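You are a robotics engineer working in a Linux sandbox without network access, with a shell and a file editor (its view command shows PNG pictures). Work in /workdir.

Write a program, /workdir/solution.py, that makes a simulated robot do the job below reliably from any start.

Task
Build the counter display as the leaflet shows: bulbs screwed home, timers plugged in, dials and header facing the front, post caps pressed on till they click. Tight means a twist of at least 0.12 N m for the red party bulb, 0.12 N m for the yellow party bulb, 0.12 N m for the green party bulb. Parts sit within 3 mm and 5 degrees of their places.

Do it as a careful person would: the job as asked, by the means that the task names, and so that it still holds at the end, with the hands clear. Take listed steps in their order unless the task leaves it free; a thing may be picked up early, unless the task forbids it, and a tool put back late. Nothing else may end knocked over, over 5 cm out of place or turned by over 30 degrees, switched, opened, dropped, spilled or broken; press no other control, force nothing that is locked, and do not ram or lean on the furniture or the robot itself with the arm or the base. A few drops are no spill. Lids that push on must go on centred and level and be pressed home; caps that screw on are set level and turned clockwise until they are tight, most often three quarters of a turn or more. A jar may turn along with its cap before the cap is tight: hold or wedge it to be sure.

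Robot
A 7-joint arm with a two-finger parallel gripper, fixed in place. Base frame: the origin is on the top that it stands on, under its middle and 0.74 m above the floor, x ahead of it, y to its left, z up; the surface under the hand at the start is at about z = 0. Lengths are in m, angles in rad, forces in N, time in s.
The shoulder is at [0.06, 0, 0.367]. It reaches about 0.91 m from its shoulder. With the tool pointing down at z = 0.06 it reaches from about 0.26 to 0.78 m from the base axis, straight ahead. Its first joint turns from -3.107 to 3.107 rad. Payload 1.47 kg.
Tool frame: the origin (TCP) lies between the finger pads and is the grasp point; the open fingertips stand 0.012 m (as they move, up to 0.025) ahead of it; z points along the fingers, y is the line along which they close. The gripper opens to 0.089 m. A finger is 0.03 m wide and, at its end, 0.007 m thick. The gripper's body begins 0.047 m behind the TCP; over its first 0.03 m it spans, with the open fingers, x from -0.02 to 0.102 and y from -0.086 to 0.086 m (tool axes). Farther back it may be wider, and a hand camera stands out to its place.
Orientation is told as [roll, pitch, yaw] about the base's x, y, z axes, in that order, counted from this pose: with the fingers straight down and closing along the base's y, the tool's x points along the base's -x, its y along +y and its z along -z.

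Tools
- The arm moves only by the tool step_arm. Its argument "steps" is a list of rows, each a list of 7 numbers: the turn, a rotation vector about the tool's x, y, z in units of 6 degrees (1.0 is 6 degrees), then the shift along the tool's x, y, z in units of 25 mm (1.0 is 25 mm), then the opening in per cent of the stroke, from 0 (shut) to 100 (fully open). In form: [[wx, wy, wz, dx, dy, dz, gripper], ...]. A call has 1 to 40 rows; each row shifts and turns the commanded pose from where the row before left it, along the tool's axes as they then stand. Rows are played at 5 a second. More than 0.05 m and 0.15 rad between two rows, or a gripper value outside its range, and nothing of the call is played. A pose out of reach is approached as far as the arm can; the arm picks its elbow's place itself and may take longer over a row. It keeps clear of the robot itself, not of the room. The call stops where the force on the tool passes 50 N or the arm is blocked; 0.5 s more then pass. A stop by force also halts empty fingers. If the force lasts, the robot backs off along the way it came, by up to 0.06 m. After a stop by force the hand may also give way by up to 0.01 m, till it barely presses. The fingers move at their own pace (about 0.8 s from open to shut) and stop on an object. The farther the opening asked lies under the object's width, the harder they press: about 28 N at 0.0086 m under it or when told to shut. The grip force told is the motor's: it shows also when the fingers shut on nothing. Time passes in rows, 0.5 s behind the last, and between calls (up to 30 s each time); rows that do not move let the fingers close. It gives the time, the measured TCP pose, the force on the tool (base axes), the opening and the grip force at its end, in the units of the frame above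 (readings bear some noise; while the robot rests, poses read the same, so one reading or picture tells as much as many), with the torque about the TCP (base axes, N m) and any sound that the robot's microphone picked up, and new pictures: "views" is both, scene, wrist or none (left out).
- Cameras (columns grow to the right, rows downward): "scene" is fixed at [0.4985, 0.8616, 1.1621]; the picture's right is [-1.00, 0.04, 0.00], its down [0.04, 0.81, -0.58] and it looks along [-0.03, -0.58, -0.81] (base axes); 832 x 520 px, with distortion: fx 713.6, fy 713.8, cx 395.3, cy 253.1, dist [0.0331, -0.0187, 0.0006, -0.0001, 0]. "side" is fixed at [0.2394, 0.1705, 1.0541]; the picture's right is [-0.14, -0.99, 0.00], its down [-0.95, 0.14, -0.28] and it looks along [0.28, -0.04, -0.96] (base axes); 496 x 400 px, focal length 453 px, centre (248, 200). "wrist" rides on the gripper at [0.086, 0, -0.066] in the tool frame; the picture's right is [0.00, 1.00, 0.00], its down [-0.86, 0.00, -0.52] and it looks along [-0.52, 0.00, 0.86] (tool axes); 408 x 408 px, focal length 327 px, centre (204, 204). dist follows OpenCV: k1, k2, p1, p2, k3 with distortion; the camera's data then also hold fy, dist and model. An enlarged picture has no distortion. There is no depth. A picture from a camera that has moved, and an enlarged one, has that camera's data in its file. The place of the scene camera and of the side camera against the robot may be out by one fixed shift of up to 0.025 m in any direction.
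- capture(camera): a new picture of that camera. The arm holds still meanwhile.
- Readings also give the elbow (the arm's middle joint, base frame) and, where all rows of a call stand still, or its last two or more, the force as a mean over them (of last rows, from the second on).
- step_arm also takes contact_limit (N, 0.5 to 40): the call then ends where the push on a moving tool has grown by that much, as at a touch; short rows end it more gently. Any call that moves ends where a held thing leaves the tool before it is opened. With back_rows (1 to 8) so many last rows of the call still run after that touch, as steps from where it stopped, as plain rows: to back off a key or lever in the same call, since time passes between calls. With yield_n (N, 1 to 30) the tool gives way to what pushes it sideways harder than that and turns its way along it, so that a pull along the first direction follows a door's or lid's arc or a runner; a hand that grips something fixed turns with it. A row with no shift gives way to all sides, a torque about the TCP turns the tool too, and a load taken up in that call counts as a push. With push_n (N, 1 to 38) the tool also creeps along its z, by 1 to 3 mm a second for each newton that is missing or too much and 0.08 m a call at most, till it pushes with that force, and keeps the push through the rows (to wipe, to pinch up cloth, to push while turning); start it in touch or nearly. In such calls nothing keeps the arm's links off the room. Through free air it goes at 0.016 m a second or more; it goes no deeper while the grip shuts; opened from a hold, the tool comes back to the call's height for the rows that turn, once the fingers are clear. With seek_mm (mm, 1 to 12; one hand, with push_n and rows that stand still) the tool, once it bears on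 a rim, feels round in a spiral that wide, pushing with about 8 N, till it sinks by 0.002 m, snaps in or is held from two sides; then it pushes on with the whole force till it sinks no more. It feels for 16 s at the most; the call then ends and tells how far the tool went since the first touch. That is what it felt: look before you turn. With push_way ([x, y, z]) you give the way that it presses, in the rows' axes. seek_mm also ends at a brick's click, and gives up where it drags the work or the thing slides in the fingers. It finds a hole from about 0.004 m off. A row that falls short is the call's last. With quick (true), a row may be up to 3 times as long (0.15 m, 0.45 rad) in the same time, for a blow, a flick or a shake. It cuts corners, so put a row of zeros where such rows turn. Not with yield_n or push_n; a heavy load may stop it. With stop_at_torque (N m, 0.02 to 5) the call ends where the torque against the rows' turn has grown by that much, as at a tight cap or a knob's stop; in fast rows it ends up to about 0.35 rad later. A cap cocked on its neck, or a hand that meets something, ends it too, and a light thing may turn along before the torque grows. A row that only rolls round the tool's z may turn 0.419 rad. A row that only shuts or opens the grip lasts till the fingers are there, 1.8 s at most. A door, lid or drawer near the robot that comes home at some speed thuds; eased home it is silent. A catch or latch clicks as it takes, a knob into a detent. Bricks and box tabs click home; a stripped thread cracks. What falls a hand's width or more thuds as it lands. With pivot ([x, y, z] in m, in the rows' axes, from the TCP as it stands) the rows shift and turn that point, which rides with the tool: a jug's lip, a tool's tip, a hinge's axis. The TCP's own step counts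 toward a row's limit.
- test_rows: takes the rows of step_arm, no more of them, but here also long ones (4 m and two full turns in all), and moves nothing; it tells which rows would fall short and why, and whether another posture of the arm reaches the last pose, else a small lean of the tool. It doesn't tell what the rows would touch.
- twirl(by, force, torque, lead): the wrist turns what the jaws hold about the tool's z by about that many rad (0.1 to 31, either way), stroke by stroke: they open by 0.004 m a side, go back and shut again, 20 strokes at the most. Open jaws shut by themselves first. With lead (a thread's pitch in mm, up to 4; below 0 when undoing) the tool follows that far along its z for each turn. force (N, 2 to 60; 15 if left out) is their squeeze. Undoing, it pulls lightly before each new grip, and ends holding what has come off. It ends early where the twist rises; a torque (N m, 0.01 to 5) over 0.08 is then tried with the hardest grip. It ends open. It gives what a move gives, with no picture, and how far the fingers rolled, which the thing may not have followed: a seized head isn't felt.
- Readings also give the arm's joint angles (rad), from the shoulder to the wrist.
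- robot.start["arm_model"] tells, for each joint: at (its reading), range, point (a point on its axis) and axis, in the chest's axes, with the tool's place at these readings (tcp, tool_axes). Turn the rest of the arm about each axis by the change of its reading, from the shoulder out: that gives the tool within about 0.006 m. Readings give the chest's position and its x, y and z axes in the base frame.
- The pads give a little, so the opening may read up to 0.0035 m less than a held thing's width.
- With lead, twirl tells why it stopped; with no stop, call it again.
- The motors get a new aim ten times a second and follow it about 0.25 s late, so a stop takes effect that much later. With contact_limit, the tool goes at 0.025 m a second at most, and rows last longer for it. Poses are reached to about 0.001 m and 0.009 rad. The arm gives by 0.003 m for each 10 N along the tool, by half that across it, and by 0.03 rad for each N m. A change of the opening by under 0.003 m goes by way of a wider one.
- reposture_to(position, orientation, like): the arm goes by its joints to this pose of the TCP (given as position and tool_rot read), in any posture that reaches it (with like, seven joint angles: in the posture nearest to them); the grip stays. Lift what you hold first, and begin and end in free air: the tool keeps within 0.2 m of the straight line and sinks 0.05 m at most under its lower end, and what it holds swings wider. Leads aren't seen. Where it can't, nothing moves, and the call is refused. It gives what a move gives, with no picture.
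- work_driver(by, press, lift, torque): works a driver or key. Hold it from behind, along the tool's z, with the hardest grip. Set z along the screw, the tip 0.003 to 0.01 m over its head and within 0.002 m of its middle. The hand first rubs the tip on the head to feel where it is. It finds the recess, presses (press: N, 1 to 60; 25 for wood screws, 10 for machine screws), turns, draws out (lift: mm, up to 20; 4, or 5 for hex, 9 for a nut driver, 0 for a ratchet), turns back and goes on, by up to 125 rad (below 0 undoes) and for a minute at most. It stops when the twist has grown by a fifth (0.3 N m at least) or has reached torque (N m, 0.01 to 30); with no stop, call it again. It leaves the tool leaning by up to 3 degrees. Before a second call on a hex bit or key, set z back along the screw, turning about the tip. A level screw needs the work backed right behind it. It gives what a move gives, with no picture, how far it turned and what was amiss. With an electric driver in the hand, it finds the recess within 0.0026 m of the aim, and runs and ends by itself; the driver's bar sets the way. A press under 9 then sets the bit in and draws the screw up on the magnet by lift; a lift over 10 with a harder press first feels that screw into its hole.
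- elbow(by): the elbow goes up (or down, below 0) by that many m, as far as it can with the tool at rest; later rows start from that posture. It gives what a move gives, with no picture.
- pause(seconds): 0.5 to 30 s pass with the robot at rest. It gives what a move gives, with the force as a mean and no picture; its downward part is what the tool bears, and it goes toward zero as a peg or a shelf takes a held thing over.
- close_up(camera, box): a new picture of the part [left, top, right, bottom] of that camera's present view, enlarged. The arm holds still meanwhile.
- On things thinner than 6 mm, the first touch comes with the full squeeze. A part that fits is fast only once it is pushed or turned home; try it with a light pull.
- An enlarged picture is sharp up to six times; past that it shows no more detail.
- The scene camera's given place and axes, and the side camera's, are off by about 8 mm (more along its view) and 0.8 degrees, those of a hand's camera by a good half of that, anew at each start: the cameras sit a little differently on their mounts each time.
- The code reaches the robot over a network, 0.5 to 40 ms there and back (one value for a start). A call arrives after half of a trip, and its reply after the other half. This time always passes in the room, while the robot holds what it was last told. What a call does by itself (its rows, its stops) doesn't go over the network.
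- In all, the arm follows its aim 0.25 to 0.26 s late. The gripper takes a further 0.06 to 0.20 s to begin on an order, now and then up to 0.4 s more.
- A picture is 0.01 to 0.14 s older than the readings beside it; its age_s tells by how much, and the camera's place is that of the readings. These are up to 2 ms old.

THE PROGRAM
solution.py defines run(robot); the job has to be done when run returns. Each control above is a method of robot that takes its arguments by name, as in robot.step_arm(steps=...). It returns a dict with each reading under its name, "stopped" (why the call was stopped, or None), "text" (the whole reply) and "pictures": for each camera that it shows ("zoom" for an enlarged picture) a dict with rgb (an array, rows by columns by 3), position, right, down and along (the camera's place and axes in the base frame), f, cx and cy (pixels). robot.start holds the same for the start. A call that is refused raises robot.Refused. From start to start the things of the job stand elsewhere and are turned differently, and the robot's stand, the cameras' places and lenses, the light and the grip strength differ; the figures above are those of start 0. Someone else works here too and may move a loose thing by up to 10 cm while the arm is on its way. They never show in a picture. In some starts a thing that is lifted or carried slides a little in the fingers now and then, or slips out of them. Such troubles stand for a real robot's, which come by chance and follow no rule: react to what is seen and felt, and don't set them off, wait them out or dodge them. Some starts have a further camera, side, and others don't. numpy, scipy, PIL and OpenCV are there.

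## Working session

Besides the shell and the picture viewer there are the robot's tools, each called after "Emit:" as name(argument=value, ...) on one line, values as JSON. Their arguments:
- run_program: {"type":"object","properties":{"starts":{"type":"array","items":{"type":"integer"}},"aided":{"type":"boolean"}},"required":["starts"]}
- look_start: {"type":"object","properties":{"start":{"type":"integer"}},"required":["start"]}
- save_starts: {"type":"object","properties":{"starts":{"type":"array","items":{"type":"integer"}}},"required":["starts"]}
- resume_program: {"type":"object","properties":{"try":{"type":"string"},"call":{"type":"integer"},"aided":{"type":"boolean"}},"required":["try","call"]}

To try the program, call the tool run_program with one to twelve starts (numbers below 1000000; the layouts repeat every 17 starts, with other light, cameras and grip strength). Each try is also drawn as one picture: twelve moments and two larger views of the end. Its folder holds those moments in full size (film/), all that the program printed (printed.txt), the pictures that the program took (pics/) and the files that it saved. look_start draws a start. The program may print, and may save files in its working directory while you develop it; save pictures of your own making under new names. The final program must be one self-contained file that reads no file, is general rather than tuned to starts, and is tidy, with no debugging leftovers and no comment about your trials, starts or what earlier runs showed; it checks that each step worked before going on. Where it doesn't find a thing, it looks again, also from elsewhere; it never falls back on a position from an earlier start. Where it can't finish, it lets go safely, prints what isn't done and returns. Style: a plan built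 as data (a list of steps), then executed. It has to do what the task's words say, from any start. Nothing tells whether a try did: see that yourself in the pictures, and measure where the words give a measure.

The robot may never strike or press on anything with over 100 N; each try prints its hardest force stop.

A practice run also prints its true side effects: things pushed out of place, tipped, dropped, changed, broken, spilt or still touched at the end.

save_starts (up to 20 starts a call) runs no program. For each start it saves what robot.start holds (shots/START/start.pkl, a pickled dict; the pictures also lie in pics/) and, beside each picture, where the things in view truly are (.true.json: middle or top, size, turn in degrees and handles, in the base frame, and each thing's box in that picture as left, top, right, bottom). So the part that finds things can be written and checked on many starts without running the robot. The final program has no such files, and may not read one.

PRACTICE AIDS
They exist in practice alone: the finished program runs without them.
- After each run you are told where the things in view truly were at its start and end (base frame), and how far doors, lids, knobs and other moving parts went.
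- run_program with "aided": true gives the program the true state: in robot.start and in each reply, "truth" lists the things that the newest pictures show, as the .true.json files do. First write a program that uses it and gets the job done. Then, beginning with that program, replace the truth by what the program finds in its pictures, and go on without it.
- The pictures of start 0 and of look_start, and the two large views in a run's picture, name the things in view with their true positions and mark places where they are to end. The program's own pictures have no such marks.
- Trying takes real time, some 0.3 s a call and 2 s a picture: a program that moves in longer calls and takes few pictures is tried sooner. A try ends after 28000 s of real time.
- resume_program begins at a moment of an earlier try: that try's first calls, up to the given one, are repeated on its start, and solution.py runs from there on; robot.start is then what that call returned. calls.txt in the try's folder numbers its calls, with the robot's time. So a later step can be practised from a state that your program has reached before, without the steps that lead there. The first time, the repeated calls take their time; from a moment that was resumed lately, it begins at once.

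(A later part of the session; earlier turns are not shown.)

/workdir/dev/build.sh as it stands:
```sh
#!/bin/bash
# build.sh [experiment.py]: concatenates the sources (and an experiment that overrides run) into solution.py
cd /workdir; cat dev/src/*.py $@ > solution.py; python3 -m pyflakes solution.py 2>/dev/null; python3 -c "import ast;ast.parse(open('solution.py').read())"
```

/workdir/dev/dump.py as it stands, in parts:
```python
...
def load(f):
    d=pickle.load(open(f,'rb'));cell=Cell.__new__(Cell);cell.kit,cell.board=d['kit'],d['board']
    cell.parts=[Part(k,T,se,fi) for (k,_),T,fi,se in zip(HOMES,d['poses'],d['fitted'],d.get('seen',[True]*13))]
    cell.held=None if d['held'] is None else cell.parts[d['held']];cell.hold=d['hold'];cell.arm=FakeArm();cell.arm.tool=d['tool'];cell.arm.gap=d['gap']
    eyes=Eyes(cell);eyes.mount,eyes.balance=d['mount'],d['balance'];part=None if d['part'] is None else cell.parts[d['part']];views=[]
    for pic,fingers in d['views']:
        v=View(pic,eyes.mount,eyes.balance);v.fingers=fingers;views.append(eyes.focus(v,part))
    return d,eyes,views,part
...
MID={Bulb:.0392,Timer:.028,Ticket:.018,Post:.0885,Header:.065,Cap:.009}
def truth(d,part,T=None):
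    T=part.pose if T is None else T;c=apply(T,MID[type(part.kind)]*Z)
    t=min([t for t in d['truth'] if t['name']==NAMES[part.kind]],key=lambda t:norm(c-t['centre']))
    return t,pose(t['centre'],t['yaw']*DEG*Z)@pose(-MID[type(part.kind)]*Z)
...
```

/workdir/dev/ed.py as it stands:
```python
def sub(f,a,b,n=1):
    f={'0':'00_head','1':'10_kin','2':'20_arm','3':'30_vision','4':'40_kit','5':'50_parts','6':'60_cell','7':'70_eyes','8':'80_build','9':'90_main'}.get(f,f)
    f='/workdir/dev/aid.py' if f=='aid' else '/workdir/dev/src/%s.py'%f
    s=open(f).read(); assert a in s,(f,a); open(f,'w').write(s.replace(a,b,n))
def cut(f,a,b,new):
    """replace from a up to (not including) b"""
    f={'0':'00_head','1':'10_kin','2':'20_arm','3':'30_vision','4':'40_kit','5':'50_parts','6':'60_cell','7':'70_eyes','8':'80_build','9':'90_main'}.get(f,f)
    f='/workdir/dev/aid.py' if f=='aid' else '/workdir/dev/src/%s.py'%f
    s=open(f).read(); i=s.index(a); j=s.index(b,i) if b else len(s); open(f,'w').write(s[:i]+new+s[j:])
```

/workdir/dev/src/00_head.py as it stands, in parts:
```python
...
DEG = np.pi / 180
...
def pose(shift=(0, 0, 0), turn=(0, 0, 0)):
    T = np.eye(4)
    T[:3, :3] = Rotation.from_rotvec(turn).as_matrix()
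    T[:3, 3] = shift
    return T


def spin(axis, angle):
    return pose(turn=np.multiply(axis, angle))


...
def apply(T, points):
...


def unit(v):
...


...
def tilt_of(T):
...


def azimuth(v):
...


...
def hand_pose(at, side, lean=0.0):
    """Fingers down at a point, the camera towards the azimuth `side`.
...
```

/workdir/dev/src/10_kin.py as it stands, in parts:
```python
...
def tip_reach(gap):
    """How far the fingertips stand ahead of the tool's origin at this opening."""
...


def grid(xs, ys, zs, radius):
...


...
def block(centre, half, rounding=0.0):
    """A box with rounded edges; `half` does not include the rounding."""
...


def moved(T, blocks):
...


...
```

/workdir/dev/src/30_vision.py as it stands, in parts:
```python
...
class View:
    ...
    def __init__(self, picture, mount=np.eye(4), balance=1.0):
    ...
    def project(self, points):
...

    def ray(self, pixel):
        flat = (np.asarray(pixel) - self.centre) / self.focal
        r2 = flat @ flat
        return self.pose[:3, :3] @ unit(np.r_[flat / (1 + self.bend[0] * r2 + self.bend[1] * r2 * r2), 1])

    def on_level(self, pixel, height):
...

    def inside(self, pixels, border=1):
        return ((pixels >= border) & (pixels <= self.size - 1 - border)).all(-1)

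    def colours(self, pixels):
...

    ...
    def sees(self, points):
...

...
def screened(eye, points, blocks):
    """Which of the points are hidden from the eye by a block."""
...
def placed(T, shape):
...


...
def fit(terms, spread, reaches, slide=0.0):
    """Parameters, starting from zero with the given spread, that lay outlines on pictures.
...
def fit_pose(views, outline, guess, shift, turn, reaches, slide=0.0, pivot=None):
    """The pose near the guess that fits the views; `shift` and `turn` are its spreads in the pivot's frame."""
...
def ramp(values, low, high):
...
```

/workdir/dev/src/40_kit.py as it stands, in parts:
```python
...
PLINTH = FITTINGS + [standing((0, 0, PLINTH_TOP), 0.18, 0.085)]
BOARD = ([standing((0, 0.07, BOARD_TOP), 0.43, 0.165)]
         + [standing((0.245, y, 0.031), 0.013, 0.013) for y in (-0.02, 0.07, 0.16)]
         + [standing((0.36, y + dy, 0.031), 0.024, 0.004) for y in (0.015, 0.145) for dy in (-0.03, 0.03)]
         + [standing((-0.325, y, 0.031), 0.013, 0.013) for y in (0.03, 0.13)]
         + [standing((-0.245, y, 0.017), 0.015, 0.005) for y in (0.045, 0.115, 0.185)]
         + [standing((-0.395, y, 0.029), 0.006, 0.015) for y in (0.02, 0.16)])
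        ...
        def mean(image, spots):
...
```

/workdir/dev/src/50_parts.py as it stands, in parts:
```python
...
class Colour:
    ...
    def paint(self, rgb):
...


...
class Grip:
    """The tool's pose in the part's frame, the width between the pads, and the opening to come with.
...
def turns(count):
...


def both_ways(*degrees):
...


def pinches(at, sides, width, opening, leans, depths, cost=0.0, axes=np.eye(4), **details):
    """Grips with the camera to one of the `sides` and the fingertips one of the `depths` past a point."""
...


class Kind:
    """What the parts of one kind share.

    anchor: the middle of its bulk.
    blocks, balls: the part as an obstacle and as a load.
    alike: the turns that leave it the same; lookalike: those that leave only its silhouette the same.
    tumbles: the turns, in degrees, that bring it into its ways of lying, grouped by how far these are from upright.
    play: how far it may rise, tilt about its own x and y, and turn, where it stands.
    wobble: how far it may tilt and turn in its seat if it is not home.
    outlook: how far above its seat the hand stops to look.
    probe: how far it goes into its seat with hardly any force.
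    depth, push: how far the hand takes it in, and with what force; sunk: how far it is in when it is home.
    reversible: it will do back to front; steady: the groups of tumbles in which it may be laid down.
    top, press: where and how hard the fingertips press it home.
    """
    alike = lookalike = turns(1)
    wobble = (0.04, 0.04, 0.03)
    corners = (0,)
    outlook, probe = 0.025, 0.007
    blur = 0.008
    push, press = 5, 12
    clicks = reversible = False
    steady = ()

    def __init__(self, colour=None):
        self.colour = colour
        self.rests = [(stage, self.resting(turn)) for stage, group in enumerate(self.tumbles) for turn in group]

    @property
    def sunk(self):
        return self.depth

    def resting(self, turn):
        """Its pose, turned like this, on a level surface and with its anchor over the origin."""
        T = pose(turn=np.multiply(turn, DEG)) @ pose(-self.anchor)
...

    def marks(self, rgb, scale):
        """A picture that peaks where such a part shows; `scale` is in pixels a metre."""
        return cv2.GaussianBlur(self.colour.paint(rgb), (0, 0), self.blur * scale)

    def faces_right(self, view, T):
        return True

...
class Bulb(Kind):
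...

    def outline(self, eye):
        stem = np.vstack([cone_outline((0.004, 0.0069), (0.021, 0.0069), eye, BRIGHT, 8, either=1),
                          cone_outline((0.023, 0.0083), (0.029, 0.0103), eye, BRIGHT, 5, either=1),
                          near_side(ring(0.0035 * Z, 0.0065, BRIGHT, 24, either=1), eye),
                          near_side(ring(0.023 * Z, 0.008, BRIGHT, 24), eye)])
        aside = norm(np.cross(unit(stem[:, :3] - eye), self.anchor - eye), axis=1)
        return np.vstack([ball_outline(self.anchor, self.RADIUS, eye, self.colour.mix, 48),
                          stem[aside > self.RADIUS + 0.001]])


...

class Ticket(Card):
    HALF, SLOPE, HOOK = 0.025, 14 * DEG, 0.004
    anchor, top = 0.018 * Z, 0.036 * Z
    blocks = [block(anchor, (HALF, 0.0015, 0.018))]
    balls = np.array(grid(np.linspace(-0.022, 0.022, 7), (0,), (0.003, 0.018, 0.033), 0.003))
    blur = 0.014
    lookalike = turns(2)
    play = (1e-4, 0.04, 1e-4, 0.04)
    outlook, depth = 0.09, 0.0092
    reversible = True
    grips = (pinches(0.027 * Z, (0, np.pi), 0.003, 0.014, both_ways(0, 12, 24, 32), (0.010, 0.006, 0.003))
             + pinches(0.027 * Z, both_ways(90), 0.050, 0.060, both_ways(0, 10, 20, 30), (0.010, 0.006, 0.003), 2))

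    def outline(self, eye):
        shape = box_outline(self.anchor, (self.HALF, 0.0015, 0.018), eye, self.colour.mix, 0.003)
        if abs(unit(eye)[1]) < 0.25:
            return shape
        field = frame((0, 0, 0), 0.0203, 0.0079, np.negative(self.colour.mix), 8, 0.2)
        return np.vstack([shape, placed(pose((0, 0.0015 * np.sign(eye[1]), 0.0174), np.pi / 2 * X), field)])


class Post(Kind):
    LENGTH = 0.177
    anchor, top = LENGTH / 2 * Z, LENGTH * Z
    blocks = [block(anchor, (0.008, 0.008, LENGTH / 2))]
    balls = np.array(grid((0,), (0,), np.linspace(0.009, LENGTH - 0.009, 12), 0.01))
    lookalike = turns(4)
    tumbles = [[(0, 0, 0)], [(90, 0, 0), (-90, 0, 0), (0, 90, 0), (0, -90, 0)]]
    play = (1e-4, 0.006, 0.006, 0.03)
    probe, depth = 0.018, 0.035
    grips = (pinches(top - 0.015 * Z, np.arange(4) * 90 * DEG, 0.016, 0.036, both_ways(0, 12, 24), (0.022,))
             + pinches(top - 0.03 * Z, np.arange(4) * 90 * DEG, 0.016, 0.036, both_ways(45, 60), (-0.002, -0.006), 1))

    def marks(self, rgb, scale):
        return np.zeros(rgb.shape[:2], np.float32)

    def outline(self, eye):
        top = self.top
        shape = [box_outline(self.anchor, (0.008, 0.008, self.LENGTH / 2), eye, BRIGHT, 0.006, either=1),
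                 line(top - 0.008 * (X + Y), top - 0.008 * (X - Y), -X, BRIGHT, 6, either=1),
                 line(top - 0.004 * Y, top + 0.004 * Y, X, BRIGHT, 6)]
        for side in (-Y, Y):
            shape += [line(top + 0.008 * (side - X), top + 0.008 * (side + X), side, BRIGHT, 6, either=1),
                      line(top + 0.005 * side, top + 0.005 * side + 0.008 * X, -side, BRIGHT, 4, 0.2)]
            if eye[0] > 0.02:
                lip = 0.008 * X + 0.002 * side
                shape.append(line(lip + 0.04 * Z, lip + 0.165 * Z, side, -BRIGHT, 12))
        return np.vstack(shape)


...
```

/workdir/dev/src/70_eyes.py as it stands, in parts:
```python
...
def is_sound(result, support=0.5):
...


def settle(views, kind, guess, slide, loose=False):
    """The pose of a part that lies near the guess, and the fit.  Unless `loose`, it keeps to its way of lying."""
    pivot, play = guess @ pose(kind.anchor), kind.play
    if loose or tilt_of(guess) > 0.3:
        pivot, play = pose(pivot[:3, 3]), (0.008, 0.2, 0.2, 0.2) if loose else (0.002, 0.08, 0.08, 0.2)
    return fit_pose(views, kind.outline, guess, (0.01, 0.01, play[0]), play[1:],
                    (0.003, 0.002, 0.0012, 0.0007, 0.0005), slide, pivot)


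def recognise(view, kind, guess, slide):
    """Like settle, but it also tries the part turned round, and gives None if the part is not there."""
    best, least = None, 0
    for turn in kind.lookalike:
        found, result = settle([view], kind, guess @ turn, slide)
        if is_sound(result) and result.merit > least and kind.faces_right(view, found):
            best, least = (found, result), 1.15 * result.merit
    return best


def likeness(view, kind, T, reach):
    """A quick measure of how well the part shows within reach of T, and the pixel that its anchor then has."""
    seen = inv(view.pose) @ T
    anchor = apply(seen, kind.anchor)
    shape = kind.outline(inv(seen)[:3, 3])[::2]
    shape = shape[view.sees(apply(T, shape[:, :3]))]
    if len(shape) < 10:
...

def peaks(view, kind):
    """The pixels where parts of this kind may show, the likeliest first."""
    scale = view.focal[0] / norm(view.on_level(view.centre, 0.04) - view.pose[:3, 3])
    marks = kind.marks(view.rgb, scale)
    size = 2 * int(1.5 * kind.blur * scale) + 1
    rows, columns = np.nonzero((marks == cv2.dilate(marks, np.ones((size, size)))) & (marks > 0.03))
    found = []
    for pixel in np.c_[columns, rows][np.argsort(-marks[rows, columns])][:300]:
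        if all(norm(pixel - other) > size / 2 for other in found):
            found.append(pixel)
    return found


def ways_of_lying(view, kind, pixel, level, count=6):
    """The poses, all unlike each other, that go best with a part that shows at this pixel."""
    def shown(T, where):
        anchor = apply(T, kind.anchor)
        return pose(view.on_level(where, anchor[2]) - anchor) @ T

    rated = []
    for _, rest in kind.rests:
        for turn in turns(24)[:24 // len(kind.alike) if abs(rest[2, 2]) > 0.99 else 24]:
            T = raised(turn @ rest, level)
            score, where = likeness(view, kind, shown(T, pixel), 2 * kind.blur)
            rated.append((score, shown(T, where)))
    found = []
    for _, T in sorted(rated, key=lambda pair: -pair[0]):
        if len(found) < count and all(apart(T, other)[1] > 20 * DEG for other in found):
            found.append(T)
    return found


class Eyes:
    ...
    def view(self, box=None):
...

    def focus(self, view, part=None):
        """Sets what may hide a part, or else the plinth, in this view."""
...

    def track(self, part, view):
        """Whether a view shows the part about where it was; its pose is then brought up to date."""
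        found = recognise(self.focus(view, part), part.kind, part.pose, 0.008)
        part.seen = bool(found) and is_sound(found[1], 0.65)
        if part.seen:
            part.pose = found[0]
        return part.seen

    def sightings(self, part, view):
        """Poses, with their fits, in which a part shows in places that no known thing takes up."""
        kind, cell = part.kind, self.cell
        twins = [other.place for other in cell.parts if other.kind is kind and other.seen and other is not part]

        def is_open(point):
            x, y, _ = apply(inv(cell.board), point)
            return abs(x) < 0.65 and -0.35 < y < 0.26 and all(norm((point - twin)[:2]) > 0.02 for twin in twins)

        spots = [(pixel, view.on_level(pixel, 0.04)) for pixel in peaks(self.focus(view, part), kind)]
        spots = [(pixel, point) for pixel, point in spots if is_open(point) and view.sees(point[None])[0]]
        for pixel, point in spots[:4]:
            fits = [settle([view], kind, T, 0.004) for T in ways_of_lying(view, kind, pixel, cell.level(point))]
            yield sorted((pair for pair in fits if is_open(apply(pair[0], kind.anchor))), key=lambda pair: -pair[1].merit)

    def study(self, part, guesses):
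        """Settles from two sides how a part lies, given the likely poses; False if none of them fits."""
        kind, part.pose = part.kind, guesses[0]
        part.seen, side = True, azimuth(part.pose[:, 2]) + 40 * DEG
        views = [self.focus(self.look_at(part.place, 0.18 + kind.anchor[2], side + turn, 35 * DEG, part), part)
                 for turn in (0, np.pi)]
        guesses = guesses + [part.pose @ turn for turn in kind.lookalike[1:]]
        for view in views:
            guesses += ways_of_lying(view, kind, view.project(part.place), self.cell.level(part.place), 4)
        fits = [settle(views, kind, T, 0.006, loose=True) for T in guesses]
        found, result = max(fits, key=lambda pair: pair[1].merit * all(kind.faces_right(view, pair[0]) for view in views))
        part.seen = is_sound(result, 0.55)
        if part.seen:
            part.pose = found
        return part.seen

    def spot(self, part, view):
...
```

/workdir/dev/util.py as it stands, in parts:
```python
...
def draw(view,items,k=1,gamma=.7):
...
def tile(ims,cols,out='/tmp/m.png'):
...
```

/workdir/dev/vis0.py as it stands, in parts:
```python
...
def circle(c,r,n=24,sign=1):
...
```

```bash
cd /workdir && for s in 14 2; do sed -n '/choose/,/^corner/p' runs/021_start$s/printed.txt | sed 's/  */ /g; s/time: .*ft_torque/…/' | cut -c1-150; done
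```

```text
 choose 27 lean 22 seat 20 roll 0 w 50 
 spot 32 green price ticket True err [-0.5 -0.7 -0.3] yaw 0 tilt 2.0/0 sup 0.97 n 78
 hold 38 foot shift [ 0.3 0.3 -0. ] turn [-0.1 2.5 0.1] err [-0.3 -1.8 -0.4] yaw 0 tilt 14.4/14 sup 0.96 n 155
aim 0 0 read [0.63 1.02 7.72] pic [0.15 1.1 7.92] [ 0.09 -0.04 0.09] true [0.88 2.61 7.8 ] -90.0 1 F [0.3 0.6 0.7]
aim 0 0 read [ 1.13 -0.42 7.62] pic [ 0.18 -0.42 7.66] [ 0.07 -0.01 0.07] true [0.88 0.61 7.8 ] -90.0 1 F [ 0.7 -0.9 -0.1]
aim 0 1 read [0.97 1.92 7.62] pic [0.35 1.89 7.74] [ 0.08 -0.04 -0.41] true [0.88 2.61 7.8 ] -91.0 1 F [-0.5 0.3 -0.3]
aim 0 0 read [ 0.05 -0.42 8.32] pic [-0.77 -0.02 8.16] [ 0.07 -0.03 0.09] true [-0.12 0.61 8.8 ] -90.0 1 F [-0.1 0.1 1.3]
aim 1 0 read [ 2. -0.58 8.95] pic [ 1.49 -0.3 8.82] [-0.17 0.41 0.08] true [1.88 0.61 8.8 ] -90.0 1 F [-0.7 0.7 0.5]
aim -1 -1 read [ 0.03 -1.12 7.92] pic [-1.12 -1.02 7.96] [ 0.07 -0.05 0.1 ] true [-0.12 -0.39 8.8 ] -90.0 1 F [-0.6 -0.4 -0.5]
aim 0 0 read [ 0.93 -0.48 8.22] pic [ 0.23 -0.52 8.16] [ 0.07 -0.05 0.08] true [0.88 0.61 7.8 ] -90.0 1 F [ 0.4 0.1 -0.4]
 touch 55 foot [ 71.95 -66.78 42.42] goal [ 72. -66. 41.2] F [ 0.4 -0.8 0. ]
try 0 0 free False [-0.05 -0.78 -1.78]
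 ~stopped 56 step_arm stopped in row 2: it sank and bears again, or is held from two sides; the commanded pose is now the measured one
 …: [-0.03, 0.0, -0.01] finger_gap: 0.0499 grasp_force: 27.7 joint angles: [0.367, -0.009, -0.653, 3.019, -0.216, 0.532, -0.082] elbow: [0.1093, -0.01
 end read [ 0.82 -1.25 -9.29] pic [ 0.25 -1.09 -9.36] [-0.58 0.45 0.13] true [ 0.88 0.61 -9.2 ] -90.0 1 F [ 0.4 -0.67 3.48]
 touch 59 foot [ 73.48 -67.45 37.01] goal [ 76.25 -67.08 36.81] F [-0.1 1.2 0.3]
 wall [1. 0. 0.] read [ 1.48 -1.45 -7.19] pic [ 0.89 -1.45 -7.63] [-0.55 0.52 0.15] true [ 1.88 -0.39 -7.2 ] -90.0 1 F [-1.2 -0.1 0.3]
 touch 62 foot [ 73.02 -67.15 36.91] goal [ 68.25 -67.1 36.87] F [-1.4 -0.2 -0.9]
 wall [-1. -0. -0.] read [ 1.02 -1.15 -7.29] pic [ 0.4 -1.17 -7.79] [-0.57 0.49 0.13] true [ 0.88 0.61 -7.2 ] -90.0 1 F [ 0.2 -1.4 -0.9]
 touch 65 foot [ 72.62 -67.05 37.51] goal [ 72.25 -63.09 36.8 ] F [-0.8 0.4 0.6]
 wall [0. 1. 0.] read [ 0.62 -1.05 -6.69] pic [-0.13 -1.09 -6.85] [-0.59 0.48 0.11] true [ 0.88 0.61 -6.2 ] -90.0 1 F [-0.4 -0.8 0.6]
 touch 68 foot [ 72.72 -68.05 37.01] goal [ 72.26 -71.09 36.88] F [-0.6 -0.8 0.5]
 wall [-0. -1. -0.] read [ 0.72 -2.05 -7.19] pic [-0.06 -1.76 -7.31] [-0.56 0.46 0.13] true [ 0.88 -0.39 -7.2 ] -90.0 1 F [ 0.8 -0.6 0.5]
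 hold 73 foot shift [-0.07 0. -0. ] turn [ 0.02 -0.12 0. ] err [-0.26 -1.18 -0.47] yaw 0 tilt 14.1/14 sup 0.96 n 155
 touch 76 foot [ 72.6 -65.56 43.67] goal [ 73.5 -66. 41.2] F [0.3 0.1 0.4]
try 1.5 0 free False [ 0.6 0.44 -0.53]
 ~stopped 77 step_arm stopped in row 2: it sank and bears again, or is held from two sides; the commanded pose is now the measured one
 …: [-0.04, 0.03, -0.02] finger_gap: 0.0499 grasp_force: 27.5 joint angles: [0.346, -0.003, -0.621, 3.016, -0.218, 0.536, -0.075] elbow: [0.1099, -0.0
 end read [ 1.02 -1.31 -9.52] pic [ 0.33 -1.3 -9.52] [-1.01 0.13 0.37] true [ 0.88 0.61 -9.2 ] -90.0 2 F [ 0.57 -0.92 4.02]
 hold 81 foot shift [-0.03 -0.01 0.01] turn [ 0.02 0.03 -0.01] err [ 0.12 -1.44 0.01] yaw 0 tilt 14.1/14 sup 0.96 n 156
 ~slide 83 step_arm green price ticket [1.8 1.1 1.6] tilt 1
 touch 84 foot [ 72.34 -64.1 46.83] goal [ 72. -64.5 41.2] F [ 1.2 0.5 -0.1]
try 0 1.5 free False [0.34 1.9 2.63]
 ~stopped 85 step_arm stopped in row 2: it sank and bears again, or is held from two sides; the commanded pose is now the measured one
 …: [0.01, -0.01, 0.0] finger_gap: 0.0499 grasp_force: 28.0 joint angles: [0.316, -0.037, -0.606, 3.026, -0.264, 0.545, -0.045] elbow: [0.1001, -0.020
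 end read [ 0.87 -1.59 -6.49] pic [ 0.08 -1.59 -6.32] [-0.42 -0.03 0.54] true [ 0.88 -0.39 -9.2 ] -89.0 1 F [ 0.79 -0.13 4.86]
 hold 89 foot shift [ 1.14 -0.05 2.73] turn [ 0.11 -0.3 -0.1 ] err [-0.7 -0.8 -0.33] yaw 0 tilt 14.1/14 sup 0.96 n 158
 touch 92 foot [ 72.1 -67. 42.46] goal [ 72. -67.5 41.2] F [0.3 0.2 0.7]
try 0 -1.5 free False [ 0.1 -1. -1.74]
 ~stopped 93 step_arm stopped in row 2: it sank and bears again, or is held from two sides; the commanded pose is now the measured one
 …: [0.02, 0.01, -0.02] finger_gap: 0.0499 grasp_force: 27.7 joint angles: [0.283, -0.051, -0.593, 3.039, -0.281, 0.532, -0.04] elbow: [0.0938, -0.020
 end read [ 1.82 -1.17 -9.36] pic [ 0.89 -1.04 -9.36] [0.13 0.2 0.13] true [ 1.88 -0.39 -9.2 ] -90.0 0 F [ 0.74 -1.15 4. ]
 hold 97 foot shift [ 0.02 -0.02 -0.02] turn [ 0.04 0.05 -0.02] err [-0.53 -1.15 -0.1 ] yaw 0 tilt 14.1/14 sup 0.97 n 159
 touch 100 foot [ 70.27 -66.36 43.79] goal [ 70. -67. 41.2] F [-0.8 0.8 -0.5]
try -2 -1 free False [-1.73 -0.36 -0.41]
 ~stopped 101 step_arm stopped in row 2: it sank and bears again, or is held from two sides; the commanded pose is now the measured one
 …: [0.0, 0.03, 0.01] finger_gap: 0.0499 grasp_force: 27.6 joint angles: [0.276, -0.026, -0.562, 3.019, -0.241, 0.553, -0.054] elbow: [0.1039, -0.0167
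 end read [ 1.11 -1.66 -9.57] pic [ 0.47 -1.71 -9.54] [-1.2 0.14 0.02] true [ 0.88 -0.39 -9.2 ] -90.0 2 F [ 0.66 -0.86 4.21]
 hold 105 foot shift [-0.05 -0.01 0.01] turn [ 0.02 -0.04 -0.01] err [-0.85 -1.6 -0.63] yaw 0 tilt 14.0/14 sup 0.96 n 158
try 1 -2 free True [ 0.7 -1.13 -2.62]
 end read [ 0.6 -1.23 -6.82] pic [-0.26 -0.97 -6.73] [-0.02 0.14 -0.11] true [-0.12 -0.39 -6.2 ] -90.0 0 F [ 0.4 -0.5 0.7]
 hold 113 foot shift [-0. -0. 0.01] turn [0.01 0.06 0.01] err [-0.53 -0.78 0.16] yaw 0 tilt 13.5/14 sup 0.97 n 159
 touch 116 foot [ 73.48 -64.5 43.91] goal [ 74.5 -64. 41.2] F [ 0.8 -0.2 -0.1]
try 2.5 2 free False [ 1.48 1.5 -0.29]
 ~stopped 117 step_arm stopped in row 2: it sank and bears again, or is held from two sides; the commanded pose is now the measured one
 …: [0.02, 0.0, 0.0] finger_gap: 0.0499 grasp_force: 27.6 joint angles: [0.269, -0.035, -0.56, 3.026, -0.253, 0.543, -0.044] elbow: [0.0994, -0.0179, 
 end read [ 0.69 -1.1 -9.44] pic [-0.14 -1.24 -9.62] [-0.58 0.1 0.01] true [ 0.88 0.61 -9.2 ] -90.0 1 F [ 0.2 -0.41 4.43]
 hold 121 foot shift [-0.01 -0.01 -0.02] turn [ 0.02 -0.07 -0.01] err [ 0.1 -1.46 0.2 ] yaw 0 tilt 13.6/14 sup 0.96 n 157
corner -1 0 0 True [ 3.84 -1.08 3.07]
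 choose 27 lean 22 seat 20 roll 0 w 50 
 spot 31 green price ticket True err [ 0.4 -1.8 -0.1] yaw 0 tilt 1.9/0 sup 0.94 n 75
 hold 37 foot shift [ 0.6 -0.2 0.7] turn [ 0. 2.2 -0. ] err [ 0.6 -2.4 -0.1] yaw 0 tilt 14.1/14 sup 0.99 n 158
 plinth [ 0.5 -0.2] sup 0.98 n 48
aim 0 0 read [-0.47 0.96 6.9 ] pic [-0.22 0.77 7.35] [-0.04 0.04 0.12] true [-0.71 2.85 7.8 ] -90.0 0 F [ 0.1 -0.8 -0.6]
aim 0 0 read [ 0.03 -0.43 7.7 ] pic [ 0.28 -0.51 7.99] [-0.12 0.03 0.12] true [0.3 0.85 7.8 ] -90.0 0 F [ 0.5 0.2 -1.2]
aim 0 1 read [-0.94 2.23 7.57] pic [-0.5 2.12 7.94] [ 0.33 0.16 -0.15] true [-0.71 3.85 7.8 ] -90.0 0 F [-0.6 -0. 0.3]
aim 0 0 read [ 0.01 -0.45 7.71] pic [ 0.46 -0.85 8.03] [-0.24 -0.04 -0.1 ] true [0.3 0.85 7.8 ] -90.0 1 F [1.3 0.4 0.2]
aim 1 0 read [0.44 1.16 7.37] pic [0.96 1.03 7.89] [ 0.25 0.12 -0.1 ] true [0.29 2.85 7.8 ] -90.0 0 F [-0.4 0.4 -0.3]
aim -1 -1 read [-1.31 -1.61 8.61] pic [-0.81 -2.02 8.77] [-0.21 -0.06 0.43] true [-1.7 -0.15 8.8 ] -89.0 1 F [-1.1 0.4 -0.1]
aim 0 0 read [-0.99 1. 7.07] pic [-0.17 0.43 7.29] [ 0.25 0.11 -0.44] true [-0.71 2.85 7.8 ] -90.0 0 F [-0.5 -0.3 0.1]
try 0 0 free True [-1.01 -0.35 -3.69]
 end read [-1.2 -0.45 -8.09] pic [-0.46 -0.54 -7.9 ] [-0.22 -0.06 0.09] true [-0.7 0.85 -7.2 ] -90.0 1 F [-0.4 0.1 0.1]
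 touch 58 foot [ 71.52 -66.35 38.61] goal [ 75.54 -66.53 38.3 ] F [-0.2 0.3 0. ]
 wall [1. 0. 0.] read [-0.48 -0.35 -5.59] pic [ 0. -0.65 -5.19] [-0.23 -0.03 0.09] true [-0.7 0.85 -5.2 ] -90.0 1 F [-0.3 -0.2 -0. ]
 touch 61 foot [ 70.45 -66.15 37.41] goal [ 67.54 -66.54 38.29] F [-0.9 -1. 0.3]
 wall [-1. -0. -0.] read [-1.55 -0.15 -6.79] pic [-0.89 -0.62 -6.56] [-0.3 -0.11 -0.01] true [-1.71 1.85 -6.2 ] -90.0 1 F [ 1. -0.9 0.3]
 touch 64 foot [ 70.55 -66.28 37.98] goal [ 71.54 -62.54 38.28] F [-1.4 0.3 -0.2]
 wall [0. 1. 0.] read [-1.45 -0.28 -6.22] pic [-0.92 -0.48 -5.95] [ 0.17 0.06 -0.02] true [-1.7 0.85 -5.2 ] -90.0 0 F [-0.3 -1.4 -0.2]
 touch 67 foot [ 70.89 -66.85 38.01] goal [ 71.55 -70.54 38.31] F [0.6 0.3 0.5]
 wall [-0. -1. -0.] read [-1.11 -0.85 -6.19] pic [-0.9 -1.19 -5.72] [-0.27 -0.11 0.46] true [-0.7 0.85 -5.2 ] -89.0 1 F [-0.3 0.6 0.5]
 hold 72 foot shift [-0.08 -0.02 -0.01] turn [ 0.02 -0.06 -0.01] err [ 0.24 -1.56 -0.7 ] yaw 0 tilt 13.9/14 sup 0.98 n 157
 touch 75 foot [ 74. -66.15 43.41] goal [ 73.5 -66. 41.2] F [-0.2 -0.5 0.6]
try 1.5 0 free False [ 2. -0.15 -0.79]
 ~stopped 76 step_arm stopped in row 2: it sank and bears again, or is held from two sides; the commanded pose is now the measured one
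 …: [-0.03, -0.05, 0.02] finger_gap: 0.0499 grasp_force: 27.1 joint angles: [0.552, -0.033, -0.29, 3.06, 0.185, 0.487, 0.086] elbow: [0.1043, 0.0067, 
 end read [-0.5 -1. -9.5] pic [-0.04 -1.28 -9.39] [ 0.25 -0.01 -0.01] true [-0.7 0.85 -9.2 ] -90.0 0 F [-0.09 0.18 4.53]
 hold 80 foot shift [-0.04 0. 0.01] turn [ 0.01 -0.02 0. ] err [ 0.76 -1.5 0.36] yaw 0 tilt 14.2/14 sup 0.98 n 157
 touch 83 foot [ 70.98 -64.26 43.62] goal [ 72. -64.5 41.2] F [1.4 0. 1.5]
try 0 1.5 free False [-1.02 1.74 -0.58]
 ~stopped 84 step_arm stopped in row 2: it sank and bears again, or is held from two sides; the commanded pose is now the measured one
 …: [0.0, 0.01, 0.01] finger_gap: 0.0499 grasp_force: 28.1 joint angles: [0.531, -0.026, -0.265, 3.053, 0.197, 0.496, 0.084] elbow: [0.1046, 0.0082, 0
 end read [-1.51 -1.21 -9.66] pic [-0.71 -1.21 -9.6 ] [-0.12 -0.01 -0.32] true [-1.49 0.78 -9.2 ] -90.0 0 F [0.35 0.02 4.53]
 hold 88 foot shift [-0.1 0. 0.04] turn [ 0. -0.06 -0. ] err [ 0.83 -2.02 -0.43] yaw 0 tilt 14.1/14 sup 0.97 n 156
try 0 -1.5 free True [-0.54 -0.77 -2.98]
 end read [-0.44 -1.03 -5.74] pic [ 0.34 -1.2 -5.53] [-0.43 0.13 0.11] true [-0.49 0.78 -5.2 ] -90.0 1 F [-0.5 -0.3 -0.5]
 hold 96 foot shift [ 0. 0. -0.02] turn [0.01 0.06 0.01] err [ 0.89 -1.63 -0.02] yaw 0 tilt 13.9/14 sup 0.97 n 156
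 touch 99 foot [ 69.27 -66.79 43.23] goal [ 70. -67. 41.2] F [-0.2 0.3 0.7]
try -2 -1 free False [-2.73 -0.79 -0.97]
 ~stopped 100 step_arm stopped in row 2: it sank and bears again, or is held from two sides; the commanded pose is now the measured one
 …: [0.0, 0.0, -0.03] finger_gap: 0.0499 grasp_force: 28.4 joint angles: [0.538, -0.014, -0.267, 3.037, 0.188, 0.513, 0.08] elbow: [0.1032, 0.0106, 0.
 end read [-1.32 -0.87 -9.58] pic [-0.63 -1.09 -9.3 ] [-0.89 -0.2 0.63] true [-1.49 0.78 -9.2 ] -89.0 1 F [ 1.92 -0.8 3.46]
 hold 104 foot shift [-0.02 -0. -0.01] turn [ 0.01 0.02 -0.01] err [ 0.46 -1.91 -0.91] yaw 0 tilt 13.8/14 sup 1.00 n 160
 touch 107 foot [ 73.17 -67.92 43.19] goal [ 73. -68. 41.2] F [-0.3 0.1 -0.3]
try 1 -2 free False [ 1.17 -1.92 -1.01]
 …: [-0.14, -0.1, 0.02] finger_gap: 0.0499 grasp_force: 27.4 joint angles: [0.51, -0.03, -0.246, 3.046, 0.197, 0.517, 0.08] elbow: [0.1011, 0.0134, 0.
 end read [-2.04 -2.16 -8.07] pic [-1.38 -2.38 -7.57] [-0.78 0.18 -0.34] true [-1.55 -0.5 -7.2 ] -90.0 1 F [-0.78 0.93 4.12]
 hold 112 foot shift [-0.04 -0. -0.01] turn [ 0.02 0.01 -0. ] err [ 0.58 -1.8 0.21] yaw 0 tilt 13.8/14 sup 0.98 n 157
 plinth [-0.49 -0.66] sup 0.94 n 45
 touch 115 foot [ 74. -63.5 43.28] goal [ 74.5 -64. 41.2] F [-0.2 -0.3 0.2]
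try 2.5 2 free False [ 2. 2.5 -0.92]
 ~stopped 116 step_arm stopped in row 2: it sank and bears again, or is held from two sides; the commanded pose is now the measured one
 …: [0.0, -0.01, 0.04] finger_gap: 0.0499 grasp_force: 27.4 joint angles: [0.487, -0.012, -0.225, 3.037, 0.206, 0.513, 0.077] elbow: [0.1079, 0.0122, 
 end read [-0.37 -0.83 -9.63] pic [ 0.17 -1.02 -9.26] [-1.02 -0.09 -0.46] true [ 0.14 1.38 -9.2 ] -90.0 1 F [ 0.29 -0.71 4.73]
 hold 120 foot shift [-0.06 -0. 0.02] turn [-0.01 -0.05 0.02] err [ 1.03 -2.1 -0.35] yaw 0 tilt 14.0/14 sup 0.99 n 158
corner -1 0 0 True [ 3. -0.21 2.39]
```

```bash
cd /workdir/dev && python3 - <<'EOF'
from ed import *
# ---------------- vision: vectorised rays
cut('3',"    def ray(self, pixel):","    def inside(",'''    def on_level(self, pixels, height):
        """The points at that height which show at the pixels."""
        flat = (np.asarray(pixels) - self.centre) / self.focal
        r2 = (flat * flat).sum(-1, keepdims=True)
        rays = np.concatenate([flat / (1 + self.bend[0] * r2 + self.bend[1] * r2 * r2), np.ones_like(r2)], axis=-1)
        eye, rays = self.pose[:3, 3], rays @ self.pose[:3, :3].T
        return eye + rays * (height - eye[2]) / np.minimum(rays[..., 2:], -1e-3)

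''')
# ---------------- parts
cut('5',"class Kind:","    def __init__(self, colour=None)",'''class Kind:
    """What the parts of one kind share.

    anchor: the middle of its bulk.
    blocks, balls: the part as an obstacle and as a load.
    alike: the turns that leave it the same; lookalike: those that leave only its silhouette the same.
    tumbles: the turns, in degrees, that bring it into its ways of lying, grouped by how far these are from upright.
    steady: the groups of tumbles in which it may be laid down.
    blur, headings: how coarsely its place, and how finely its heading, is searched for.
    play: how far it may rise, tilt about its own x and y, and turn, where it stands.
    wobble: how far it may tilt and turn in its seat if it is not home.
    makeshifts: other turns in which it goes into its seat, with their costs.
    outlook: how far above its seat the hand stops to look.
    probe: how far it goes into its seat with hardly any force.
    depth, push: how far the hand takes it in, and with what force; sunk: how far it is in when it is home.
    top, press: where and how hard the fingertips press it home.
    """
    alike = lookalike = turns(1)
    steady = makeshifts = ()
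    blur, headings = 0.008, 24
    wobble = (0.04, 0.04, 0.03)
    corners = (0,)
    outlook, probe = 0.025, 0.007
    push, press = 5, 12
    clicks = False

''')
cut('5',"    def marks(self, rgb, scale):\n        \"\"\"A picture","    def faces_right","")
cut('5',"    def marks(self, rgb, scale):\n        white","    def outline","")
cut('5',"    def marks(self, rgb, scale):\n        return np.zeros","    def outline","")
cut('5',"class Ticket(Card):","    def outline",'''class Ticket(Card):
    HALF, SLOPE, HOOK = 0.025, 14 * DEG, 0.004
    anchor, top = 0.018 * Z, 0.036 * Z
    blocks = [block(anchor, (HALF, 0.0015, 0.018))]
    balls = np.array(grid(np.linspace(-0.022, 0.022, 7), (0,), (0.003, 0.018, 0.033), 0.003))
    lookalike = turns(1) + [pose(top, np.pi * Y)]
    steady, makeshifts = (1,), [(spin(Z, np.pi), 3)]
    blur = 0.014
    play = (1e-4, 0.04, 1e-4, 0.04)
    outlook, depth = 0.09, 0.0092
    grips = (pinches(0.027 * Z, (0, np.pi), 0.003, 0.014, both_ways(0, 12, 24, 32), (0.010, 0.006, 0.003))
             + pinches(0.027 * Z, both_ways(90), 0.050, 0.060, both_ways(0, 10, 20, 30), (0.010, 0.006, 0.003), 2)
             + nips(0.021 * Z, both_ways(90), 0.050, (25, 30, 37, 45, 60, 75, 90), 4, spin(X, np.pi / 2))
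             + nips(anchor, (0, np.pi), 0.036, (90,), 5, spin(X, np.pi / 2)))

''')
sub('5',"class Kind:",'''def nips(at, sides, width, slopes, cost, face):
    """Grips on the edges of a thin part, from either face, that a lower corner of the fingertips barely passes.

    `face` has its z square to the part; the slopes are those of the hand over that face, in degrees.
    """
    grips = []
    for flip, side, slope, (rank, depth) in itertools.product((0, np.pi), sides, slopes, enumerate((0.006, 0.0012))):
        lean = (90 - slope) * DEG
        corner = (0.015 * np.sign(-lean), 0, tip_reach(width))
        tool = pose(at) @ face @ spin(Y, flip) @ hand_pose(-depth * Z, side, lean) @ pose(np.negative(corner))
        grips.append(Grip(tool, width, width + 0.010, cost + rank))
    return grips


class Kind:''')
sub('5',"""        return np.vstack([shape, placed(pose((0, 0.0015 * np.sign(eye[1]), 0.0174), np.pi / 2 * X), field)])
""",'''        return np.vstack([shape, placed(pose((0, 0.0015 * np.sign(eye[1]), 0.0174), np.pi / 2 * X), field)])

    def faces_right(self, view, T):
        """Whether the lettering is above the price field.  Only a ticket that lies down can be the wrong way up."""
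        bands = [apply(T, np.array(grid((-0.001, 0.001), (0,), (z - 0.001, z, z + 0.001), 0))[:, None, :3]
                       + np.linspace(-0.009, 0.009, 19)[:, None] * X) for z in (0.0305, 0.0045)]
        upper, lower = (np.abs(np.diff(view.colours(view.project(band))[..., 2])).mean() for band in bands)
        return tilt_of(T) < 0.3 or upper > lower
''')
cut('5',"    lookalike = turns(4)\n    tumbles","    def outline",'''    lookalike = turns(4)
    tumbles = [[(0, 0, 0)], [(90, 0, 0), (-90, 0, 0), (0, 90, 0), (0, -90, 0)]]
    steady, makeshifts = (1,), [(turn, 8) for turn in lookalike[1:]]
    blur, headings = 0.025, 72
    play = (1e-4, 0.006, 0.006, 0.03)
    probe, depth = 0.018, 0.035
    SIDES = np.arange(4) * 90 * DEG
    grips = (pinches(top - 0.015 * Z, SIDES, 0.016, 0.036, both_ways(0, 12, 24), (0.022,))
             + pinches(top - 0.03 * Z, SIDES, 0.016, 0.036, both_ways(35, 45, 60), (0, -0.003, -0.006, -0.009), 1)
             + pinches(anchor, SIDES, 0.016, 0.036, both_ways(75, 90, 105), (0.005, 0.001), 1))

''')
# ---------------- eyes
cut('7',"def settle(","def recognise",'''def settle(views, kind, guess, slide, loose=False):
    """The pose of a part that lies near the guess, and the fit.  Unless `loose`, it keeps to its way of lying."""
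    pivot, play, along = guess @ pose(kind.anchor), kind.play, 0.01
    level = pose(pivot[:3, 3])
    if loose:
        pivot, play = level, (0.008, 0.2, 0.2, 0.2)
    elif tilt_of(guess) > 0.3:
        pivot, play = level, (1e-4, 1e-4, 1e-4, 0.2) if isinstance(kind, Card) else (0.002, 0.08, 0.08, 0.2)
    elif isinstance(kind, Card) and abs(unit(apply(inv(pivot), views[0].pose[:3, 3]))[1]) < 0.25:
        along = 0.0002
    return fit_pose(views, kind.outline, guess, (along, 0.01, play[0]), play[1:],
                    (0.003, 0.002, 0.0012, 0.0007, 0.0005), slide, pivot)


def bedded(kind, T, level):
    """The pose of a card that lies quite flat on the level, if T is nearly that; or else T."""
    anchor = apply(T, kind.anchor)
    for _, rest in kind.rests[1:]:
        turn = T @ inv(rest)
        if isinstance(kind, Card) and tilt_of(turn) < 0.1 and abs(anchor[2] - level) < 0.005:
            return pose((*anchor[:2], level), azimuth(turn[:, 0]) * Z) @ rest
    return T


''')
sub('7',"def peaks(view, kind):","def peaks(view, kind, marks):")
sub('7',"    marks = kind.marks(view.rgb, scale)\n","    marks = cv2.GaussianBlur(marks, (0, 0), kind.blur * scale)\n")
sub('7','"""The pixels where parts of this kind may show, the likeliest first."""','"""The pixels round which the marks of a part crowd, the likeliest first."""')
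sub('7',"for turn in turns(24)[:24 // len(kind.alike) if abs(rest[2, 2]) > 0.99 else 24]:","for turn in turns(kind.headings)[:kind.headings // (len(kind.alike) if abs(rest[2, 2]) > 0.99 else 1)]:")
cut('7',"    def track(self","    def study(",'''    def track(self, part, view):
        """Whether a view shows the part about where it was; its pose is then brought up to date."""
        found = recognise(self.focus(view, part), part.kind, part.pose, 0.008)
        part.seen = bool(found) and is_sound(found[1], 0.65)
        if part.seen:
            part.pose = found[0]
        return part.seen

    def clutter(self, view, part):
        """A picture of the edges that no known thing accounts for."""
        cell, eye = self.cell, view.pose[:3, 3]
        pixels = np.stack(np.meshgrid(np.arange(1, view.size[0], 3), np.arange(1, view.size[1], 3)), -1)
        points = view.on_level(pixels, -0.003).reshape(-1, 3)
        slabs = moved(cell.kit, PLINTH[-1:]) + moved(cell.board, BOARD[:1])
        things = view.fingers + [piece for piece in cell.blocks(part) if piece[0][2, 3] > 0
                                 and not any(np.array_equal(piece[0], slab[0]) for slab in slabs)]
        known, brush = 0, np.ones((5, 5))
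        for blocks, spread in [(things, cv2.MORPH_DILATE)] + [([slab], cv2.MORPH_GRADIENT) for slab in slabs]:
            known |= cv2.morphologyEx(screened(eye, points, blocks).reshape(pixels.shape[:2]).astype(np.uint8), spread, brush)
        light = cv2.GaussianBlur(np.log(view.rgb.mean(-1) + 15), (0, 0), 1.2)
        return ramp(np.hypot(*np.gradient(light)), 0.012, 0.03) * (cv2.resize(known, tuple(view.size)) == 0)

    def sightings(self, part, view):
        """Poses, with their fits, in which a part shows in places that no known thing takes up."""
        kind, cell = part.kind, self.cell
        twins = [other.place for other in cell.parts if other.kind is kind and other.seen and other is not part]

        def is_open(point):
            x, y, _ = apply(inv(cell.board), point)
            return abs(x) < 0.65 and -0.35 < y < 0.26 and all(norm((point - twin)[:2]) > 0.02 for twin in twins)

        marks = kind.colour.paint(view.rgb) if kind.colour else self.clutter(view, part)
        spots = [(pixel, view.on_level(pixel, 0.03)) for pixel in peaks(self.focus(view, part), kind, marks)]
        spots = [(pixel, point) for pixel, point in spots if is_open(point) and view.sees(point[None] + 0.01 * Z)[0]]
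        for pixel, point in spots[:4 if kind.colour else 2]:
            fits = [settle([view], kind, T, 0.004) for T in ways_of_lying(view, kind, pixel, cell.level(point))]
            yield sorted((pair for pair in fits if is_open(apply(pair[0], kind.anchor))), key=lambda pair: -pair[1].merit)

''')
EOF
bash build.sh; cat > t_clutter.py <<'EOF'
from dump import *
import os
if os.path.exists('/tmp/m.png'): os.remove('/tmp/m.png')
ims=[]
for a in sys.argv[1:]:
    r,s,n=a.split(':');f=sorted(glob.glob('/workdir/runs/%03d_start%s/d%04d_spot*.pkl'%(int(r),s,int(n))))[0]
    d,eyes,views,part=load(f);v=views[0];part.seen=False;t=time.time()
    m=eyes.clutter(v,part);im=draw(v,[]);im[...,0]=np.maximum(im[...,0],255*m);im[...,1]=im[...,1]*(1-m)
    for k,p in enumerate(peaks(v,part.kind,m)[:3]): cv2.circle(im,tuple(map(int,p)),12-3*k,(0,255,0),2)
    for fits in eyes.sightings(part,v):
        print(a,[('%.2f'%r.support,r.count,round(1000*norm(apply(T,MID[type(part.kind)]*Z)-truth(d,part,T)[0]['centre'])),round(tilt_of(T)/DEG)) for T,r in fits[:3]],'%.1fs'%(time.time()-t))
    ims.append(im)
tile(ims,4)
EOF
python3 t_clutter.py 20:2:214 20:2:228 20:2:238 20:2:246 20:2:274 20:2:426 20:14:221 20:14:232
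```

```text
20:2:214 [('0.31', 34, 219, 57), ('0.30', 28, 205, 91), ('0.29', 29, 231, 91)] 5.0s
20:2:214 [('0.32', 31, 314, 87), ('0.31', 29, 291, 90), ('0.30', 29, 307, 93)] 8.7s
20:2:228 [('0.73', 44, 6, 98), ('0.73', 44, 6, 98), ('0.62', 41, 18, 174)] 5.6s
20:2:228 [('0.39', 27, 330, 91), ('0.39', 20, 318, 88), ('0.31', 22, 318, 88)] 9.3s
20:2:238 [('0.31', 23, 120, 92), ('0.33', 17, 148, 90), ('0.33', 17, 127, 91)] 4.4s
20:2:238 [('0.56', 19, 176, 89), ('0.51', 20, 185, 94), ('0.51', 18, 186, 90)] 7.9s
20:2:246 [('0.52', 40, 414, 87), ('0.47', 28, 391, 85), ('0.44', 28, 405, 93)] 5.0s
20:2:246 [('0.54', 64, 665, 87), ('0.51', 61, 665, 88), ('0.46', 32, 658, 93)] 10.1s
20:2:274 [('0.42', 44, 35, 94), ('0.49', 34, 39, 87), ('0.33', 37, 22, 91)] 5.6s
20:2:274 [('0.50', 53, 9, 88), ('0.39', 43, 11, 91), ('0.40', 42, 49, 45)] 10.4s
20:2:426 [('0.50', 29, 20, 99), ('0.37', 27, 56, 88), ('0.37', 26, 43, 175)] 5.6s
20:14:221 [('0.37', 34, 28, 91), ('0.43', 29, 47, 89), ('0.36', 32, 24, 89)] 5.8s
20:14:221 [('0.45', 26, 108, 89), ('0.41', 22, 74, 47), ('0.31', 28, 113, 93)] 10.2s
20:14:232 [('0.58', 49, 3, 95), ('0.59', 44, 28, 89), ('0.47', 52, 38, 92)] 5.8s
20:14:232 [('0.41', 31, 210, 168), ('0.38', 32, 175, 49), ('0.42', 28, 186, 175)] 10.2s
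```

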